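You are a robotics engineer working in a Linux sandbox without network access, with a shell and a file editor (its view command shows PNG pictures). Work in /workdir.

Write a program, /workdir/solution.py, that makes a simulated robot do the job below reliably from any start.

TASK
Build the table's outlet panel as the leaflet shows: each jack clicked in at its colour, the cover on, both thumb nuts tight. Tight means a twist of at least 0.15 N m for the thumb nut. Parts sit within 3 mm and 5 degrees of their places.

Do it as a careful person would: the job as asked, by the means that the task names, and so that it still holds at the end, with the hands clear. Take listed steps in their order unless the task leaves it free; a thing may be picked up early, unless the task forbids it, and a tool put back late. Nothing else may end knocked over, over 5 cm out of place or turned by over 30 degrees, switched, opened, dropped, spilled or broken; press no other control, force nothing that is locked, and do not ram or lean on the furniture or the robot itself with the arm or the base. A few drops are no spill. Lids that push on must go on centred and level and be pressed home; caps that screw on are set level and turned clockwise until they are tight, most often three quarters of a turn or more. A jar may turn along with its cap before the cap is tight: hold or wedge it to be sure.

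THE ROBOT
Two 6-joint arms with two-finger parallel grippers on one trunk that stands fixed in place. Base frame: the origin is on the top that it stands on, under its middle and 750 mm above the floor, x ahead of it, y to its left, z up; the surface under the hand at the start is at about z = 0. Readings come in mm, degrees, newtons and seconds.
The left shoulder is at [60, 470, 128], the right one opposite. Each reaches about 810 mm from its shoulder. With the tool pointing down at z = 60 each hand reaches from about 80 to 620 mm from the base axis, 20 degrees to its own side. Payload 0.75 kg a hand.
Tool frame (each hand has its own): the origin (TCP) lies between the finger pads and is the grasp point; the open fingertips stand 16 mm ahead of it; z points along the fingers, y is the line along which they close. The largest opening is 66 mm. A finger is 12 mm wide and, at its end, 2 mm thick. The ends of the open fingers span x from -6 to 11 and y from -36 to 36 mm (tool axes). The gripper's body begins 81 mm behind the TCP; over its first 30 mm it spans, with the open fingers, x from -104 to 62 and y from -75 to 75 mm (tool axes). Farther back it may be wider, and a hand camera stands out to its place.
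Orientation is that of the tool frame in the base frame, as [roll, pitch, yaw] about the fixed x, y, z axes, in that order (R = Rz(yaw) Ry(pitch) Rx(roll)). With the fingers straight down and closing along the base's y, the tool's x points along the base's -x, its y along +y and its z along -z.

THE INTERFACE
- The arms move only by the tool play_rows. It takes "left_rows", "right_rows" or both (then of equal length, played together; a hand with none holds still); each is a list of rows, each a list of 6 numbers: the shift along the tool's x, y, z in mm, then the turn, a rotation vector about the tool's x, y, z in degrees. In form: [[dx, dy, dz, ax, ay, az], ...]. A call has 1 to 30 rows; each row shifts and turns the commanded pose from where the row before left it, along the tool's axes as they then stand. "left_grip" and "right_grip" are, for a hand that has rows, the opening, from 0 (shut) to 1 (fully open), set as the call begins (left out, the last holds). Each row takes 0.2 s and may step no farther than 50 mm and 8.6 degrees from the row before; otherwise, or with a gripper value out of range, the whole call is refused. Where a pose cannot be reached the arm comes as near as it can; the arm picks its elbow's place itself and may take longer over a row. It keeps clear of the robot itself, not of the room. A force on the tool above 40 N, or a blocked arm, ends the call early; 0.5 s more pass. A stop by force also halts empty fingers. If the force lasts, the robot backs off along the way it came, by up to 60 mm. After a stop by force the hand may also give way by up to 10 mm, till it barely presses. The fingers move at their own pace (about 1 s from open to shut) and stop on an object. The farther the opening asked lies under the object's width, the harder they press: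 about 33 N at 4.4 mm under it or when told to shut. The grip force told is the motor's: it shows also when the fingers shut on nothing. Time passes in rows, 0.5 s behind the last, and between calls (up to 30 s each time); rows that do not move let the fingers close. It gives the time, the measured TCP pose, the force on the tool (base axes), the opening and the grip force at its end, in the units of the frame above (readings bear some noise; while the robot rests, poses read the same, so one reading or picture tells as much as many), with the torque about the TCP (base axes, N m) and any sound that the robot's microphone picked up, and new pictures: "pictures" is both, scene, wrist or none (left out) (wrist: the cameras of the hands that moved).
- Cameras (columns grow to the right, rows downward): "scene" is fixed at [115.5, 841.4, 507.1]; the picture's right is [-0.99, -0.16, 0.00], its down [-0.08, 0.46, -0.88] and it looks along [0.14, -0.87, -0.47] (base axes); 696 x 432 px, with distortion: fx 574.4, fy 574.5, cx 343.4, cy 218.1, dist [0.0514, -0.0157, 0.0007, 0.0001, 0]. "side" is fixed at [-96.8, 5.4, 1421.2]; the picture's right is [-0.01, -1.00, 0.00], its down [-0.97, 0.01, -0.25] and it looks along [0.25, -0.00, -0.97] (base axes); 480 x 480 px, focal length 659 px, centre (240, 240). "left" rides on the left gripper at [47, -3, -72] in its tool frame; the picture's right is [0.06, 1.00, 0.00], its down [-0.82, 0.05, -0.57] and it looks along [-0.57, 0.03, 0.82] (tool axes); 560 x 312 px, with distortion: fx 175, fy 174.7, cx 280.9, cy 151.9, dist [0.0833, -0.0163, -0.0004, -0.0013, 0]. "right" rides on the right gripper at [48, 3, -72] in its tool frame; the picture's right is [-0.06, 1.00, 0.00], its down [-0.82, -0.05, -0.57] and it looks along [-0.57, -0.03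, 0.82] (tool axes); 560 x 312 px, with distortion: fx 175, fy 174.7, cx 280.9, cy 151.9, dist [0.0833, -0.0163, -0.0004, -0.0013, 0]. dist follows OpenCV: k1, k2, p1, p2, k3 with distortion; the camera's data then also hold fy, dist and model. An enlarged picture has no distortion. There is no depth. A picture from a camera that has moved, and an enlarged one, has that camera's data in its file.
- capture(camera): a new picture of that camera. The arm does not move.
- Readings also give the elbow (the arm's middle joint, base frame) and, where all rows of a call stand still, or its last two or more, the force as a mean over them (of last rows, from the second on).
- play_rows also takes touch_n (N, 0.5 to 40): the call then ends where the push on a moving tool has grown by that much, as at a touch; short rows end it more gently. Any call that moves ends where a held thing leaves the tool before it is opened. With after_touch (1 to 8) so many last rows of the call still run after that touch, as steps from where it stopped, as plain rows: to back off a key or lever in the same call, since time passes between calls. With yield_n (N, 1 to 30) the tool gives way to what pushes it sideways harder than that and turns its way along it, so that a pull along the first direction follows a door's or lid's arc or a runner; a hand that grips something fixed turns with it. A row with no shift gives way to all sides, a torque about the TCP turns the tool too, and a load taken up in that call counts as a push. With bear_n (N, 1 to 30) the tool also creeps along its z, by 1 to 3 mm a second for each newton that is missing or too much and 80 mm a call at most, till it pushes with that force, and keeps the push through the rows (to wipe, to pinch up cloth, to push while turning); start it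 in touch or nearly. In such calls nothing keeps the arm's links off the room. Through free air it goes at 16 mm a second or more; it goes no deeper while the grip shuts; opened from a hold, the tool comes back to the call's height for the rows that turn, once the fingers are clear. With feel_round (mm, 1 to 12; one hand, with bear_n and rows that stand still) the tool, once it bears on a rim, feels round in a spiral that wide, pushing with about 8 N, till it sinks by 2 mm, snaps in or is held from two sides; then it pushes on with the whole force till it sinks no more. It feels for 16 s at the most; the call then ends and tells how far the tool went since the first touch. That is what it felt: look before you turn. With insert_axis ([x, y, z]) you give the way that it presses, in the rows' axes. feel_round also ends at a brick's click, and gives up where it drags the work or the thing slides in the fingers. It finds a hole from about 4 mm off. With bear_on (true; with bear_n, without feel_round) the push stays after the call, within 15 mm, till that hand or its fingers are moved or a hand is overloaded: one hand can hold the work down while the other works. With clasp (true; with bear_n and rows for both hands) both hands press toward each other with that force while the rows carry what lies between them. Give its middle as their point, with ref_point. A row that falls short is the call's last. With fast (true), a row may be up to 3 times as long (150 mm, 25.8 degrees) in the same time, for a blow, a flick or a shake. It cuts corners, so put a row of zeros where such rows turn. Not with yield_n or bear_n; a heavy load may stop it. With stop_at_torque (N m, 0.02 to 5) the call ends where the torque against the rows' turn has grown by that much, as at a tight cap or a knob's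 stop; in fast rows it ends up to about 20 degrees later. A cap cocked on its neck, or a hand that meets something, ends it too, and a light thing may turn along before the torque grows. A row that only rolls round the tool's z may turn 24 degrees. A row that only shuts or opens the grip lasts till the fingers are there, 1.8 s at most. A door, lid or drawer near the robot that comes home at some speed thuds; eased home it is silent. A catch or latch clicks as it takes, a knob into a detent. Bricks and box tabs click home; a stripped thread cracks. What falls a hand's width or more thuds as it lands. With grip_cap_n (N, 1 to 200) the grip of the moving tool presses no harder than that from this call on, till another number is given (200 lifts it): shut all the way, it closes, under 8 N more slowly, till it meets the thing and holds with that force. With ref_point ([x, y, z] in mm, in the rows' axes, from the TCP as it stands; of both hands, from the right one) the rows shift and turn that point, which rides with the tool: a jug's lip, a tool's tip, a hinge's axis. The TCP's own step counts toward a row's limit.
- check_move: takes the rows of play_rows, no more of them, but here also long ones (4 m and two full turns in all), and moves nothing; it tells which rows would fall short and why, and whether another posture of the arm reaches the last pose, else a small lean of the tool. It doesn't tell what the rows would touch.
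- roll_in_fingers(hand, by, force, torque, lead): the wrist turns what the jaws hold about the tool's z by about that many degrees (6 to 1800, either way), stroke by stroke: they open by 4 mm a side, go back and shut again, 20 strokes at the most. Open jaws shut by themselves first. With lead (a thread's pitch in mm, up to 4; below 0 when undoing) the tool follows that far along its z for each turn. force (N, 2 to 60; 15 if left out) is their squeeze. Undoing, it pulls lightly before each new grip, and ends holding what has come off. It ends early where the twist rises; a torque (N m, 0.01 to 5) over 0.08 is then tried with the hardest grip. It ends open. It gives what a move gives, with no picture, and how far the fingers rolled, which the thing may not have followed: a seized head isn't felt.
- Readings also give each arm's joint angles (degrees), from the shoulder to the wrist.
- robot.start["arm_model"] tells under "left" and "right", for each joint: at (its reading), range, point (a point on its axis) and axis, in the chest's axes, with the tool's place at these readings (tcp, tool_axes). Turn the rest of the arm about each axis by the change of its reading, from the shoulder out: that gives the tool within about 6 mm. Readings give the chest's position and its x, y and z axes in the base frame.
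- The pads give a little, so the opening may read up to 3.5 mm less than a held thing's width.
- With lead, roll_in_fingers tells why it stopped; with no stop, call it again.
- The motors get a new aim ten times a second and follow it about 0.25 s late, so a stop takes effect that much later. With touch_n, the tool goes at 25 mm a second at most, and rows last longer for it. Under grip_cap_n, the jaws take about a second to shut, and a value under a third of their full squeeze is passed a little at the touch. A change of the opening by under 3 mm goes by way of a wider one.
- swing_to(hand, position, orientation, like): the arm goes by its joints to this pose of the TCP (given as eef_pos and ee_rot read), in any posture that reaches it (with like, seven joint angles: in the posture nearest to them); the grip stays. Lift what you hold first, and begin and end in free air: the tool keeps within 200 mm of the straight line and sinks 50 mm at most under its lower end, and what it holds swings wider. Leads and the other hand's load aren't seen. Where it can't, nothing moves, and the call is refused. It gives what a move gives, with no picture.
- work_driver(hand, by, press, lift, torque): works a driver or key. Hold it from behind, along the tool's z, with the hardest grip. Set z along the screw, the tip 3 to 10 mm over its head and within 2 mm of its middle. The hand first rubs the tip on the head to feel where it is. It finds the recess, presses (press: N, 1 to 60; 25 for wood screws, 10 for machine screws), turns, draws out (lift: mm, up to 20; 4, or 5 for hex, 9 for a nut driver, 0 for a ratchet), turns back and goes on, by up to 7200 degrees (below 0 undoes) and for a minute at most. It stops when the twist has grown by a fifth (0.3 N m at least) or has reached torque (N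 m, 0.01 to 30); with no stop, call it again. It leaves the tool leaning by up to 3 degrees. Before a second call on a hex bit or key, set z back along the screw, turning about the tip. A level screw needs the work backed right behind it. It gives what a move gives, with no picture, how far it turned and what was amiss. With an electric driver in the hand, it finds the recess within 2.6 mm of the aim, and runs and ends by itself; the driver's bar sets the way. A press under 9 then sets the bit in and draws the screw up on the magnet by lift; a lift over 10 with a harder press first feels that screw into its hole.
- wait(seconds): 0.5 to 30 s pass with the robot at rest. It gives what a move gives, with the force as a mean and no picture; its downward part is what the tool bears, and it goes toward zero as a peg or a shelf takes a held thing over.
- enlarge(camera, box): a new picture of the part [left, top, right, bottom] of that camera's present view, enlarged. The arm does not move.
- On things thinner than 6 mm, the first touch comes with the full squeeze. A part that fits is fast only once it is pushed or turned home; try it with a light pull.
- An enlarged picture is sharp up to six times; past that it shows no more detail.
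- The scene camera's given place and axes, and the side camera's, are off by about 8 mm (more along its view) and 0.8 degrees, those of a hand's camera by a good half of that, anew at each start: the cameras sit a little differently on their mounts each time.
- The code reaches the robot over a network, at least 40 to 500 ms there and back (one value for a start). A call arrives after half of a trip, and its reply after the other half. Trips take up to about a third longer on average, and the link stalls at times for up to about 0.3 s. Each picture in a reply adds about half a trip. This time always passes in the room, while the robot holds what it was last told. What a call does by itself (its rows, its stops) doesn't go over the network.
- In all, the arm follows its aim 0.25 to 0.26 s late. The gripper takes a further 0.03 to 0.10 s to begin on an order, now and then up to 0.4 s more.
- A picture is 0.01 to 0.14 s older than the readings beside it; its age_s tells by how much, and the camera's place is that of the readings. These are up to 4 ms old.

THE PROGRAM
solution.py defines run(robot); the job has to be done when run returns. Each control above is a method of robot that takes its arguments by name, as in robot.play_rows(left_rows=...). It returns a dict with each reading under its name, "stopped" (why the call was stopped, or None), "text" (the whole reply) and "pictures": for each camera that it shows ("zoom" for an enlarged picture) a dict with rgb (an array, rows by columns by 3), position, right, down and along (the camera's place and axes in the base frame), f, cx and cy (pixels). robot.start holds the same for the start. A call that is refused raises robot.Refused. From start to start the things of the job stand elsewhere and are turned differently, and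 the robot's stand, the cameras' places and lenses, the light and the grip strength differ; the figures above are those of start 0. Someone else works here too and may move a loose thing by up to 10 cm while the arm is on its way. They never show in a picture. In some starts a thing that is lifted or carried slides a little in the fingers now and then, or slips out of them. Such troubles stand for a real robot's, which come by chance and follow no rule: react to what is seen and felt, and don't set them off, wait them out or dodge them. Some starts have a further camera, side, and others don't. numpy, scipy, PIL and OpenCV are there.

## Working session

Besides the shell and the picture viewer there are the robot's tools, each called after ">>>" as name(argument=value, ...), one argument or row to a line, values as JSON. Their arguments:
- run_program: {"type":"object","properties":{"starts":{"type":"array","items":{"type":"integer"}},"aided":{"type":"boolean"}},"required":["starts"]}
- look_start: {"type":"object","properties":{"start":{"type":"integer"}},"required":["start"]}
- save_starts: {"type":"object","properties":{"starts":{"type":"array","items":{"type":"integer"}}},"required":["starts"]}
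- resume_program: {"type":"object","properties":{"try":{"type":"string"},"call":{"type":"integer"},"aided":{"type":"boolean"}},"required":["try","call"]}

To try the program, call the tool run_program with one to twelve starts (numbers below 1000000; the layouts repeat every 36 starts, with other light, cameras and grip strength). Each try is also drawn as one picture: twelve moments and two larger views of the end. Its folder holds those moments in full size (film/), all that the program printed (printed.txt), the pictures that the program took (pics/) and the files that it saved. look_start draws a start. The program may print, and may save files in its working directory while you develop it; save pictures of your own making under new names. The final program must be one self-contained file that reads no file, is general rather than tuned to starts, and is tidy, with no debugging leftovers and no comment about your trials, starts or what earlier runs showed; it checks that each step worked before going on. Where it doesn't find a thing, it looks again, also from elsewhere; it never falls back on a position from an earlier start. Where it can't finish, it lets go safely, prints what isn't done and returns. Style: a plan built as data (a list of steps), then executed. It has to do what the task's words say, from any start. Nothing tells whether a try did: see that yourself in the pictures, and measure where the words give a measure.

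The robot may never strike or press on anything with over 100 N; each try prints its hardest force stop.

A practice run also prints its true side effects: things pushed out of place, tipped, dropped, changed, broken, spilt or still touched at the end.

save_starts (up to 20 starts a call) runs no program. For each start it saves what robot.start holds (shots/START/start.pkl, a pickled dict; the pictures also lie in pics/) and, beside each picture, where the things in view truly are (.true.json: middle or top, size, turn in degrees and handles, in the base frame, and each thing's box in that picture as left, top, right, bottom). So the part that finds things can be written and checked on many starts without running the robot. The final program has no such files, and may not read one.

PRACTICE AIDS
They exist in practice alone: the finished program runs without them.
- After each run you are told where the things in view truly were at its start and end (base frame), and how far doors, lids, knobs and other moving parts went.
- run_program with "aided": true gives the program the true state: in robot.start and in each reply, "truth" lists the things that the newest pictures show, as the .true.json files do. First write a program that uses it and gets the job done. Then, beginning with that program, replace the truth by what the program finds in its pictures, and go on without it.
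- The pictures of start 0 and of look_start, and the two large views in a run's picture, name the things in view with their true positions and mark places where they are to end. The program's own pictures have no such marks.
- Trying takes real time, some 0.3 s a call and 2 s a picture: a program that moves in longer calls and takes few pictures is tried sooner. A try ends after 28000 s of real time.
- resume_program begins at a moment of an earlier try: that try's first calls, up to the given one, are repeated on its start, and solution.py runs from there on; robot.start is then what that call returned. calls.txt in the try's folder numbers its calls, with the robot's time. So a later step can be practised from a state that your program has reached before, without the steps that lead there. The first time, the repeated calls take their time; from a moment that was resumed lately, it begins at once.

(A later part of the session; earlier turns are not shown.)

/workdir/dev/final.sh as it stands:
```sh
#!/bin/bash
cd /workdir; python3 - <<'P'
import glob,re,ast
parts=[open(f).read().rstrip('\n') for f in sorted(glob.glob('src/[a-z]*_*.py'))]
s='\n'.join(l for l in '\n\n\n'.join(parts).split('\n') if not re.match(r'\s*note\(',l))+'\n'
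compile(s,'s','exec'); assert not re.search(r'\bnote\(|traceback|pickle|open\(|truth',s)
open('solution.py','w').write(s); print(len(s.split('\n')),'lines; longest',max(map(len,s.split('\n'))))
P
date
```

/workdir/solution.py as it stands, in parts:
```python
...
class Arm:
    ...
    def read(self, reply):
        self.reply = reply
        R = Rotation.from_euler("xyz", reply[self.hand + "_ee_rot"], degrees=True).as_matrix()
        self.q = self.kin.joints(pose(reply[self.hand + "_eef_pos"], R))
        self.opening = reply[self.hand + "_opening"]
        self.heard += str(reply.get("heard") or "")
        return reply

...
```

```bash
cd /workdir; cat src/gg_fall.py src/i_look.py
```

```text
# ---------------------------------------------------------------- finding a part that has fallen

SQUARE_TURNS = Rotation.create_group("O").as_matrix()
AXIS_TURNS = [Rotation.align_vectors([axis], [(0, 0, 1)])[0].as_matrix() for axis in product((-1, 0, 1), repeat=3) if any(axis)]
FALL_LEVELS = (0, 18, 40)
BLURS = (3.0, 2.0, 1.2)


class Prism:
    """A part's rough body about its middle: its corners, its sides, and the planes that meet at each side."""

    def __init__(self, name):
        count, self.size = 10 if name == "nut" else 4, SHAPES[name].size - (0, 0, 2 * (name == "nut"))
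        angles = (np.arange(count) + 0.5) * 2 * np.pi / count
        ring = np.c_[np.cos(angles), np.sin(angles)] / np.cos(np.pi / count) ** (count == 4)
        self.corners = np.array([(x, y, z) for z in (-1, 1) for x, y in ring]) * self.size / 2
        walls = [(*(ring[k] + ring[k - 1]) / norm(ring[k] + ring[k - 1]) ** 2 * 2, 0) for k in range(count)]
        self.planes = np.array(walls + [(0, 0, -1), (0, 0, 1)]) / (self.size / 2)
        pairs = [((k - 1) % count, k) for k in range(count)]
        self.sides = np.array([(j + end * count, k + end * count) for end in (0, 1) for j, k in pairs] + [(j, j + count) for j, _ in pairs])
        self.faces = np.array([(k, count + end) for end in (0, 1) for _, k in pairs] + pairs)


def known_edges(view, known):
    """Where the view should show edges of the known things, as complex numbers at twice their normals' angles."""
    image = np.zeros(view.clear.shape + (2,), np.float32)
    for k, (shape, T) in enumerate(known):
        edges = Edges(view, shape, T, known[:k] + known[k + 1:], 1)
        for uv, (x, y) in zip(edges.uv, edges.normal) if edges.count else ():
            cv2.line(image, *(np.int32(np.round(uv + (s * y, -s * x))).tolist() for s in (-5, 5)), (x * x - y * y, 2 * x * y), 4)
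    return image[..., 0] + 1j * image[..., 1]


class Evidence(Pinhole):
    """The edges in a view, and the lost part's colour there, as far as the known things do not account for them."""

    def __init__(self, view, shape, known):
        super().__init__(view.camera, view.f, view.centre)
        self.view, (height, width) = view, view.clear.shape
        grid = np.stack(np.meshgrid(np.arange(1, width, 3.0), np.arange(1, height, 3.0)), -1)
        depth, expected = (cv2.resize(np.float32(a).reshape(*grid.shape[:2], -1), (width, height), interpolation=cv2.INTER_NEAREST)
                           for a in view.cast(known, grid.reshape(-1, 2)))
        seen, expected = tones(view.smooth * view.gain), np.array(tones(expected))
        own = np.maximum(*(likeness(seen, tones(shade(shape.main_colour, light)), slack=0.35) for light in (1, 0.6)))
        explained = np.max([likeness(seen, np.roll(expected, shift, (1, 2)), -0.1, 0.45) for shift in product((-2, 2), repeat=2)], 0)
        self.new = np.float32(own * (1.15 - explained)) * view.clear
        self.depth = np.minimum(maximum_filter(depth, 5), 1e4) * view.clear
        by_row, by_column = np.gradient(cv2.GaussianBlur(log_colour(view.smooth), (0, 0), 0.6), axis=(0, 1))
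        edge = ((by_column + 1j * by_row) ** 2).sum(2)
        familiar = np.clip((edge * known_edges(view, known).conj()).real / (abs(edge) + 1e-9), 0, 1)
        edge = np.dstack([edge.real, edge.imag]) * (view.clear * (1 - 0.6 * familiar) / (abs(edge) + 0.003))[..., None]
        self.maps = {blur: np.float32(np.dstack([cv2.GaussianBlur(edge, (0, 0), blur) * (0.6 + 0.4 * blur),
                                                 cv2.GaussianBlur(self.new, (0, 0), blur), self.depth])) for blur in BLURS}

    def patch_at(self, points, radius):
        """How well the colour marks a round patch at each point; NaN where the view does not show the point."""
        radius *= self.f / norm(self.on_plane(self.centre, LEVEL) - self.camera[:3, 3])
        inner, outer = (cv2.GaussianBlur(self.new, (0, 0), k * radius) / (cv2.GaussianBlur(np.float32(self.view.clear), (0, 0), k * radius) + 0.05)
                        for k in (0.5, 1.5))
        uv, depth = self.pixels(points), apply(inv(self.camera), points)[..., 2]
        shown = sample(self.depth, uv, cv2.INTER_NEAREST, cv2.BORDER_CONSTANT) > np.maximum(depth - 5, 0)
        return np.where(shown, sample(inner - 0.7 * outer, uv), np.nan)

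    def score(self, prism, middles, turns, blur):
        """For the prism at many poses: how well its edges and colour agree with the view, and how much of it that shows."""
        corners = np.float32(apply(inv(self.camera), middles[:, None] + prism.corners @ turns.transpose(0, 2, 1)))
        corners[..., :2] = self.centre + self.f * corners[..., :2] / np.maximum(corners[..., 2:], 1)
        facing = (np.einsum("nji,nj->ni", turns, self.camera[:3, 3] - middles) @ prism.planes.T > 1)[:, prism.faces].sum(2)
        a, b, middle = corners[:, prism.sides[:, 0]], corners[:, prism.sides[:, 1]], corners.mean(1)[:, None, None, :2]
        points = a[:, :, None] + (b - a)[:, :, None] * np.float32([[0.15], [0.38], [0.62], [0.85]])
        on, inside, outside = (sample(self.maps[blur], middle + k * (points[:, :, ::every, :2] - middle), border=cv2.BORDER_CONSTANT)
                               for k, every in ((1, 1), (0.7, 3), (1.3, 3)))
        way, shown = (b - a)[..., 0] + 1j * (b - a)[..., 1], on[..., 3] > points[..., 2] - 4
        doubled = (way ** 2 / (abs(way) ** 2 + 1e-6))[..., None]
        edges = -((on[..., 0] * doubled.real + on[..., 1] * doubled.imag) * shown).mean(2)
        colour = (inside[..., 2] - 0.7 * outside[..., 2]).mean(2) * shown.mean(2)
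        outline, inner = abs(way) * (facing == 1) + 1e-6, 0.6 * abs(way) * (facing == 2)
        return (((edges + colour) * outline + edges * inner).sum(1) / (outline + inner).sum(1),
                (outline * (on[..., 3] > 0).mean(2)).sum(1) / outline.sum(1))


def likely_places(evidence, name, allowed):
    """Where the views agree on a patch of the lost part's colour, or show a rectangle like one of its faces."""
    size, centres = SHAPES[name].size, np.array([e.on_plane(e.centre, LEVEL)[:2] for e in evidence])
    grid = np.stack(np.meshgrid(*(np.arange(lo - 200, hi + 200, 5) for lo, hi in zip(centres.min(0), centres.max(0))),
                                np.arange(size.min() / 2 + 2, 66, 8), indexing="ij"), -1)
    seen = np.array([e.patch_at(grid, size.mean() / 2) for e in evidence])
    score = np.nansum(seen, 0) / (np.isfinite(seen).sum(0) + 0.5) - 0.0003 * grid[..., 2]
    peaks = (score == maximum_filter(score, (7, 7, 99))) & (score > 0.02)
    rectangles = sorted((guess for e in evidence for guess in guesses(e.view, {name: True}, FALL_LEVELS)), key=lambda guess: -guess[0])
    places = []
    for points, count in ((grid[peaks][np.argsort(-score[peaks])], 4), ((Thing(name, g[3] @ g[2]).middle for g in rectangles), 9)):
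        for point in points:
            if len(places) < count and allowed(point) and all(norm(point - p) > 0.4 * size.mean() for p in places):
                places.append(point)
    return places


def tumble(evidence, prism, near):
    """The (score, pose) near this point, turned any way, in which the prism agrees best with the views."""
    rng, evidence = np.random.default_rng(0), [e for e in evidence if e.view.shows(e.pixels(near[None]))[0]][:4] or evidence
    middles, turns = near + rng.normal(0, prism.size.mean() / 9, (4000, 3)) * (1, 1, 2), Rotation.random(4000, rng).as_matrix()
    for blur, keep, angle in zip(np.repeat(BLURS, 3), (200, 100, 60, 40, 25, 15, 10, 5, 1), (10, 9, 8, 6, 5, 4, 3, 2, 0)):
        scores, shown = np.sum([e.score(prism, middles, turns, blur) for e in evidence], 0)
        scores = scores / (shown + 0.3) - np.maximum(-(turns[:, 2] @ prism.corners.T).min(1) - middles[:, 2] - 2, 0) / 20
        parents = np.resize(np.argsort(-scores)[:keep], 1000)
        noise = angle * rng.standard_normal((2, 1000, 3)) * (np.arange(1000) >= keep)[:, None] * rng.uniform(0.2, 1.2, (2, 1000, 1))
        middles = middles[parents] + noise[0] * (1, 1, 2) / 3
        turns = turns[parents] @ Rotation.from_rotvec(noise[1], degrees=True).as_matrix()
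    return scores.max(), pose(middles[0], turns[0])


def as_it_lies(views, name, body, around):
    """The part that fills the prism at this pose, turned the way that shows its edges best."""
    shape = SHAPES[name]
    turns = AXIS_TURNS if name == "nut" else [R for R in SQUARE_TURNS if abs(abs(R @ shape.size) - shape.size).max() < 6]
    starts = [body @ pose(rotation=R) @ pose((0, 0, Prism(name).size[2] / 2 - shape.size[2])) for R in turns]
    thing = max((confirm(views, views[0], name, T, around, 10 if name == "nut" else 4) for T in starts), key=lambda t: t.score)
    if name == "nut":
        thing.T = thing.T @ flat(0, 0, 0, np.degrees(np.arctan2(-thing.T[2, 0], thing.T[2, 1])))
    return thing


def fallen_covers(views, near, around):
    """The cover fitted to the views from many poses about this one, on the table or on the panel."""
    starts = [near @ step((0, aside, level, roll, 0, 0)) for aside in range(-60, 61, 15) for level in (12, 36) for roll in (-28, 0, 28)]
    rough = [examine(views[0], "cover", T, 5, 3, around(views[0]), 3, lean=10) for T in starts]
    return [confirm(views, view, "cover", thing.T, around, 3) for thing in sorted(rough, key=lambda t: -t.score)[:5]
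            for view in best_views(views, thing)[:1]]
# ---------------------------------------------------------------- keeping track of the table

# The spots that the cameras look at, as rings round a shoulder: (radius, bearings outward from straight ahead).
SURVEYS = (((170, (80, 30, -20, -80)), (300, (-83, -48, -13, 22)), (430, (17, -8, -33, -58, -80)), (560, (-66, -43, -20, 3))),
           ((140, (110, 55, -50, -105)), (240, (-100, -65, -30, 5, 45)), (365, (28, 0, -24, -46, -69, -92)),
            (495, (-88, -70, -50, -31, -10, 12))))


class Bench:
    """The arms, and what is known of the things on the table."""

    def __init__(self, robot):
        self.robot, self.leaflet = robot, Leaflet()
        self.arms = [Arm(robot, hand, self.leaflet) for hand in ("left", "right")]
        self.calibration = Calibration(self.arms)
        self.things, self.chassis, self.busy, self.maps, self.tries = [], None, None, [], 0

    def use(self, arm):
        """Sends the other arm out of the way."""
        if self.busy is not arm:
            self.arms[arm is self.arms[0]].park()
        self.busy = arm

    def calibrate(self):
        for arm in self.arms[::-1]:
            self.use(arm)
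            arm.sync()
            self.calibration.first_look(arm)
            self.calibration.tour(arm)
        self.chassis = Thing("chassis", self.calibration.chassis)
        self.leaflet.narrow_down(self.chassis.T, [])

    def room(self, without=None):
        return Room([t for t in self.things if t is not without], self.chassis.T, self.arms)

    def around(self, view, *without):
        """The things that may hide others in this view."""
        near = [t for t in self.things + [self.chassis] if t not in without]
        return [(t.shape, t.T) for t in near if t.shape.size[0] > 100 or
                np.all(abs(view.pixels(t.middle) - view.centre) < view.centre + 100)]

    def nearest_arm(self, point):
        return min(self.arms, key=lambda arm: arm.bearing(point)[1] - 60 * (arm is self.busy))

    def look_at(self, point, distance, arm=None, heading=None, slant=0, box=WIDE_BOX):
        arm = arm or self.nearest_arm(point)
        self.use(arm)
        q = arm.facing(np.asarray(point, float), distance, heading, slant)
        if q is None:
            return None
        arm.travel(q, opening=FULL_OPENING, may_fall_short=True)
        view = arm.picture(box)
        self.maps += [Roughness(view)] * (distance >= 300 and box is WIDE_BOX)
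        return view

    def survey(self, rings):
        views = []
        for arm in sorted(self.arms, key=lambda a: a is not self.busy):
            outward = np.sign(arm.kin.shoulder[1])
            spots = [arm.kin.shoulder[:2] + r * about_z(outward * a)[:2, 0] for r, bearings in rings for a in bearings]
            views += [self.look_at((x, y, 20), 340, arm) for x, y in spots if y < 475]
        return [view for view in views if view]

    def in_reach(self, point):
        return 95 < min(arm.bearing(point)[1] for arm in self.arms) < 680 and point[0] > -60 and point[1] < 520

    def may_be(self, thing, lost=None):
        """Tells whether a loose thing could be there; one that is askew may lie on the panel or the cover."""
        known = [t for t in self.things + [self.chassis] if t is not lost and t.near(thing)]
        bearing = [t for t in known if thing.askew and (t.fitted or t.shape.size[0] > 100)]
        if not self.in_reach(thing.middle) or any(thing.overlaps(t) for t in known if t not in bearing):
            return False
        return thing.rests_on(bearing) if thing.askew else -8 < corners_of(thing.shape, thing.T)[:, 2].min() < 15

    def look_closer(self, thing, may_lie, allowed):
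        """The thing as a closer view shows it."""
        view = self.look_at(thing.middle, 200, slant=20) if thing.name != "cover" else None
        if view is None:
            return thing
        anew = find_parts([view], {thing.name: (1, may_lie)}, lambda t: thing.overlaps(t) and allowed(t))
        return max([examine(view, thing.name, thing.T, 3, 4)] + anew[:1], key=lambda t: t.score + 0.05 * t.upright)

    def identify(self, views, wanted, lost=None):
        """The wanted things that the views show on the table, with a closer look at the doubtful."""
        allowed, seen = lambda t: self.may_be(t, lost), []
        for thing in find_parts(views, wanted, allowed):
            (count, may_lie), alike = wanted[thing.name], [t for t in seen if t.name == thing.name]
            enough = sum(t.score > max(0.62, min(thing.score + 0.15, 0.74)) for t in alike) >= count
            if not enough and len(alike) < count + 2:
                seen.append(thing if thing.score > 0.74 and thing.upright else self.look_closer(thing, may_lie, allowed))
                note("cand", thing.name, thing.middle, "%.2f %.2f" % (thing.score, seen[-1].score), round(lean_of(seen[-1].T)))
        chosen = []
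        for thing in sorted(seen, key=lambda t: -t.score):
            if (thing.score > max(0.62 - 0.03 * self.tries, 0.5) and not any(thing.overlaps(t) for t in chosen)
                    and sum(t.name == thing.name for t in chosen) < wanted[thing.name][0]):
                chosen.append(thing)
        return chosen

    def identify_fallen(self, views, lost):
        """The lost thing, turned any way, at the likeliest places in the views, each looked at from three sides."""
        def around(view):
            return self.around(view, lost)

        def evidence(views):
            return [Evidence(view, lost.shape, around(view)) for view in views]

        if lost.name == "cover":
            return [cover for cover in fallen_covers(views, levelled(lost.T), around) if self.may_be(cover, lost)]
        prism, far, seen = Prism(lost.name), evidence(views), []
        places = likely_places(far, lost.name, lambda point: self.in_reach(point) and self.leaflet.clear_of(point))
        for rough, body in sorted((tumble(far, prism, place) for place in places), key=lambda result: -result[0]):
            near = body[:3, 3]
            if rough < 0.4 or len(seen) == 3 or any(t.score > 0.75 or norm(t.middle - near) < prism.size.mean() for t in seen):
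                continue
            arm = self.nearest_arm(near)
            aside = 65 * about_z(arm.bearing(near)[0])[:, 1]
            close = [self.look_at(near + side * aside, 200, arm, slant=20 * (side == 0)) for side in (0, -1, 1)]
            close = [view for view in close if view] or views
            score, body = tumble(evidence(close), prism, near)
            seen.append(as_it_lies(close, lost.name, body, around))
            note("fallen", lost.name, seen[-1].middle, "%.2f %.2f %.2f" % (rough, score, seen[-1].score), round(lean_of(seen[-1].T)), self.may_be(seen[-1], lost))
            seen[-1].score = np.sqrt(np.clip(score, 0, 1) * seen[-1].score) * (1 if self.may_be(seen[-1], lost) else 0.8)
        return seen

    def find_all(self, names):
        """Surveys the table until as many things of each name are known as are listed."""
        for rings in SURVEYS:
            counts = {name: names.count(name) - sum(t.name == name for t in self.things) for name in SHAPES}
            wanted = {name: (count, "jack" in name or (self.tries > 1 and name != "cover")) for name, count in counts.items() if count > 0}
            for thing in self.identify(self.survey(rings), wanted) if wanted else ():
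                thing.ends_known = thing.upright and self.tries == 0
                self.things.append(thing)
        self.leaflet.narrow_down(self.chassis.T, self.things)

    def find_again(self, thing):
        """Looks for a thing: on the table round where it was, there in any posture, then all over the table."""
        def look_round(*shifts):
            views = [self.look_at((*(thing.middle[:2] + shift), 20), 300, slant=10) for shift in shifts]
            return [view for view in views if view]

        def rounds():
            near = look_round((0, 0), (-50, 30))
            yield self.identify(near, wanted, thing) if near else []
            wider = look_round((80, 0), (-40, 100), (-40, -100))
            yield self.identify(near + wider, wanted, thing) if wider else []
            yield self.identify_fallen(near + wider, thing) if near + wider else []
            yield self.identify(self.survey(SURVEYS[self.tries % 2]), wanted, thing)

        wanted, best = {thing.name: (1, thing.name != "cover")}, Thing(thing.name, thing.T)
        for seen, enough in zip(rounds(), (0.76, 0.74, 0.66, 0)):
            best = max([best] + seen, key=lambda t: t.score)
            if best.score > enough:
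                break
        if best.score < 0.5:
            raise Trouble(f"the {thing.name} was not found")
        at_rest = squared(thing.shape, best.T)
        off = step_of(inv(at_rest) @ best.T)
        thing.askew = best.askew and (thing.name == "cover" or norm(off[3:]) > 8 or norm(off[:3]) > 5)
        thing.T, thing.fitted, thing.ends_known = at_rest if best.askew and not thing.askew else best.T, False, thing.askew

    def close_view(self, thing, out):
        """A view of the thing from close by, from the side that out points to, or None."""
        for arm in sorted(self.arms, key=lambda a: a.bearing(thing.middle)[1]):
            heading = np.degrees(np.arctan2(-out[1], -out[0]))
            T = pose((*(thing.middle + out)[:2], max(thing.middle[2] + 55, 80)), down(heading))
            if arm.reaches(arm.joints_for(T)):
                self.use(arm)
                if arm.may_go(T):
                    arm.travel(arm.joints_for(T), opening=FULL_OPENING)
                    view = arm.picture()
                    self.expect(view, thing, 4, 4)
                    return view
        return None

    def tell_ends(self, thing):
        """Turns the thing's pose round if a close view shows its foot where its top was taken to be."""
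        shape, lying = thing.shape, 45 < lean_of(thing.T) < 135
        for side in (0, 1) if lying or thing.name == "end block" else ():
            view = self.close_view(thing, (45 * thing.T[:3, 2] if lying else 12 * thing.T[:3, 0]) * (1 - 2 * side))
            if view is None:
                continue
            ends = [examine(view, thing.name, T, 1, 1, self.around(view, thing)) for T in (thing.T, end_for_end(shape, thing.T))]
            shown = side if lying else int(thing.overturned)
            if not lying:
                is_top = fit(view, COUNTERSINK, ends[shown].T, spread_of((0.4, 0.4, 0.05), 0.01), [(shape, ends[shown].T)], 0)[1] < 0.8
            elif bears_marks(shape) and thing.name not in ("nut", "end block"):
                is_top = min(unevenness(view, shape, raised(ends[shown].T, z)) for z in (-1, 0, 1)) > 0.11
            else:
                is_top = ends[shown].score > ends[1 - shown].score
            note("ENDS", thing.name, side, is_top, ends[0].score * 100, ends[1].score * 100)
            thing.T = ends[shown if is_top else 1 - shown].T
            break
        thing.ends_known = True

    def panel(self, without=None):
        """The chassis and all that is fitted to it, as one shape."""
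        parts = [self.chassis] + [thing for thing in self.things if thing.fitted and thing is not without]
        return Shape([(apply(inv(self.chassis.T) @ thing.T, corners), colour, disc) for thing in parts
                      for corners, colour, disc in zip(thing.shape.corners, thing.shape.colour, thing.shape.disc)], 1.5)

    def find_panel(self):
        """Looks for the chassis again, as it may have been moved."""
        for shift in ((0, 0), (-60, -60), (-60, 60), (60, 0)):
            view = self.look_at((*(self.chassis.T[:2, 3] + shift), 0), 300, heading=0, box=FAR_BOX)
            if view is not None:
                fits = [fit(view, self.panel(), levelled(rough), spread_of((3, 3, 1), (0.3, 0.3, 1)), searches=3)
                        for rough in (self.chassis.T, chassis_by_strips(view)) if rough is not None]
                T, found, _ = max(fits, key=lambda result: result[1])
                note("panel", ["%.2f" % f[1] for f in fits], step_of(inv(self.chassis.T) @ T))
                if found > 0.55:
                    return self.shift_panel(levelled(T))
        raise Trouble("the chassis was not found")

    def relocate(self, view, thing, shift, angle, least=0.45):
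        """Corrects a resting thing's pose from a view; tells whether the view showed it there."""
        seen = examine(view, thing.name, thing.T, shift, angle, self.around(view, thing), 3 if shift > 2 else 2, 0.25,
                       lean=angle + 0.6 if thing.askew else 0.5)
        note("reloc", thing.name, "%.2f" % seen.score, step_of(inv(thing.T) @ seen.T))
        if seen.score > least:
            thing.T = seen.T
        return seen.score > least

    def expect(self, view, thing, shift, angle):
        if view is None or not self.relocate(view, thing, shift, angle):
            raise Trouble(f"the {thing.name} is not where it was expected")

    def shift_panel(self, T):
        """Takes a new pose of the chassis for all that is fitted to it."""
        change = T @ inv(self.chassis.T)
        for thing in self.things:
            thing.T = change @ thing.T if thing.fitted else thing.T
        self.chassis.T = T

    def clutter(self, points):
        """How strong the edges are that the survey showed at these points on the table."""
        seen = [roughness.at(points) for roughness in self.maps]
        return min((np.percentile(values, 90) for values in seen if np.isfinite(values).all()), default=0.05)
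```

```bash
cd /workdir; cat dev/ed.py; cat > dev/lint.py <<'E'
import ast,sys,collections
src=open('/workdir/solution.py').read(); tree=ast.parse(src)
loads=collections.Counter(); attrs=collections.Counter()
for n in ast.walk(tree):
    if isinstance(n,ast.Name) and isinstance(n.ctx,ast.Load): loads[n.id]+=1
    if isinstance(n,ast.Attribute) and isinstance(n.ctx,ast.Load): attrs[n.attr]+=1
import builtins
top=set()
for n in tree.body:
    names=[]
    if isinstance(n,(ast.Import,ast.ImportFrom)): names=[a.asname or a.name for a in n.names]
    elif isinstance(n,(ast.FunctionDef,ast.ClassDef)): names=[n.name]
    elif isinstance(n,ast.Assign): names=[m.id for t in n.targets for m in ast.walk(t) if isinstance(m,ast.Name)]
    top|=set(names)
    for a in names:
        if not loads[a] and a!='run': print('unused global',a)
for c in tree.body:
    if isinstance(c,ast.ClassDef):
        for f in c.body:
            if isinstance(f,ast.FunctionDef) and not attrs[f.name] and not f.name.startswith('__'): print('unused method',c.name,f.name)
for n in ast.walk(tree):
    if isinstance(n,ast.Attribute) and isinstance(n.ctx,ast.Store) and not attrs[n.attr]: print('unused attr',n.attr,n.lineno)
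def funcs(node):
    for f in node.body:
        if isinstance(f,ast.FunctionDef): yield f
        elif isinstance(f,ast.ClassDef): yield from funcs(f)
for f in funcs(tree):
    st={m.id for m in ast.walk(f) if isinstance(m,ast.Name) and isinstance(m.ctx,ast.Store)}|{a.arg for m in ast.walk(f) if isinstance(m,ast.arguments) for a in m.args+m.kwonlyargs+[x for x in (m.vararg,m.kwarg) if x]}|{m.name for m in ast.walk(f) if isinstance(m,(ast.FunctionDef,ast.ExceptHandler)) and m is not f and m.name}
    ld={m.id for m in ast.walk(f) if isinstance(m,ast.Name) and isinstance(m.ctx,ast.Load)}
    for a in st-ld-{'_','self'}: print('unused local',f.name,a)
    for a in ld-st-top-set(dir(builtins)): print('UNDEFINED',f.name,a)
W=int(sys.argv[1]) if len(sys.argv)>1 else 130
long=[(i+1,len(l)) for i,l in enumerate(src.split('\n')) if len(l)>W]; print(len(long),'lines over',W)
for i,l in enumerate(src.split('\n')):
    if '#' in l and not l.startswith('# ----'): print(i+1,l.strip()[:150])
E
dev/final.sh; python3 dev/lint.py 130; python3 dev/lint.py 120 | grep over; awk 'length>130' solution.py
```

```text
def sub(p,a,b,n=1):
    p=p if p.endswith('.py') else p+'.py'
    s=open('/workdir/src/'+p).read(); assert s.count(a)>=1,(p,a); assert n==0 or s.count(a)==n,(p,a,s.count(a)); open('/workdir/src/'+p,'w').write(s.replace(a,b))
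def between(p,a,b,new):
    p=p if p.endswith('.py') else p+'.py'
    s=open('/workdir/src/'+p).read(); i=s.index(a); j=s.index(b,i) if b else len(s); open('/workdir/src/'+p,'w').write(s[:i]+new+s[j:])
2357 lines; longest 147
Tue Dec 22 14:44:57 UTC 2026
21 lines over 130
75 # A part's origin is the middle of its foot; x runs along the panel, y across it, z up.
1279 # tip: how high the fingertips hold the part for fitting it; across: the axes along which they may close then,
1280 # with their costs; turns: the turns under which it is the same; slide: how it may shift and turn in the fingers.
1281 # clear: the height above its seat at which it clears all else; play: how roomy the way in is; height: where above
1282 # its seat it is lined up; gates: the heights (aim, limit) that it must then sink to, one after the other.
1422 # The spots that the cameras look at, as rings round a shoulder: (radius, bearings outward from straight ahead).
70 lines over 120
STUD = Shape([box(6, 6, COVER_TOP - 2, STUD_TOP - 0.8, STEEL, disc=True), patch(4.2, 4.2, STUD_TOP + 0.2, ALUMINIUM, disc=True)], 0.7)
        ground = far - Pinhole(pose((x, y, far), turn((180, 0, 0))), far, 0).cast([(t.shape, t.T) for t in others], grid * (1, -1))[0]
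        self.sides = np.array([(j + end * count, k + end * count) for end in (0, 1) for j, k in pairs] + [(j, j + count) for j, _ in pairs])
        depth, expected = (cv2.resize(np.float32(a).reshape(*grid.shape[:2], -1), (width, height), interpolation=cv2.INTER_NEAREST)
        explained = np.max([likeness(seen, np.roll(expected, shift, (1, 2)), -0.1, 0.45) for shift in product((-2, 2), repeat=2)], 0)
        inner, outer = (cv2.GaussianBlur(self.new, (0, 0), k * radius) / (cv2.GaussianBlur(np.float32(self.view.clear), (0, 0), k * radius) + 0.05)
        on, inside, outside = (sample(self.maps[blur], middle + k * (points[:, :, ::every, :2] - middle), border=cv2.BORDER_CONSTANT)
    rectangles = sorted((guess for e in evidence for guess in guesses(e.view, {name: True}, FALL_LEVELS)), key=lambda guess: -guess[0])
    for points, count in ((grid[peaks][np.argsort(-score[peaks])], 4), ((Thing(name, g[3] @ g[2]).middle for g in rectangles), 9)):
        noise = angle * rng.standard_normal((2, 1000, 3)) * (np.arange(1000) >= keep)[:, None] * rng.uniform(0.2, 1.2, (2, 1000, 1))
    starts = [near @ step((0, aside, level, roll, 0, 0)) for aside in range(-60, 61, 15) for level in (12, 36) for roll in (-28, 0, 28)]
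        self.axes, self.halves = np.array([T[:3, :3] for T, _, _ in boxes]), np.array([np.subtract(hi, lo) / 2 for _, lo, hi in boxes])
        gaps = [(norm(np.maximum(beyond, 0), 1) + np.minimum(beyond.max(1), 0)).min(initial=self.AMPLE), 2 * points[:, 2].min() + 2]
        price = {size[axis] + play: room.cost(T @ hold, size[axis] + play) + extra + 40 * by_its_ends for play, extra in ((14, 0), (7, 6))}
            wanted = {name: (count, "jack" in name or (self.tries > 1 and name != "cover")) for name, count in counts.items() if count > 0}
                is_top = fit(view, COUNTERSINK, ends[shown].T, spread_of((0.4, 0.4, 0.05), 0.01), [(shape, ends[shown].T)], 0)[1] < 0.8
                    spots.append((max(arm.bearing((x, y))[1] for arm in self.arms) - 2 * min(gap, 34) + max(0, 170 - np.hypot(x, y)), x, y))
            tips = [(FINGER_X + x, side * (grasp.opening / 2 + y), FINGER_TIP) for x in (-4, 0, 4) for y in (0, 2, 4) for side in (-1, 1)]
                stops = [flat(x, y, 0, yaw_of(other.T) + yaw) for x in range(150, 320, 15) for y in (-60, 0, 60) for yaw in (0, -12, 12)]
            stops = [flat(x, y, 0, yaw) @ way for _, (x, y) in zip(range(4), self.spots(thing)) for yaw in range(0, 360, 45) for way in ways]
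        seen = fit(view, cover.shape, raised(below, COVER_FOOT + 2), spread_of((1, 1, 2.5), (0.3, 0.05, 0.2), (x, 0, 20)), [(inside, below)])[0]
```

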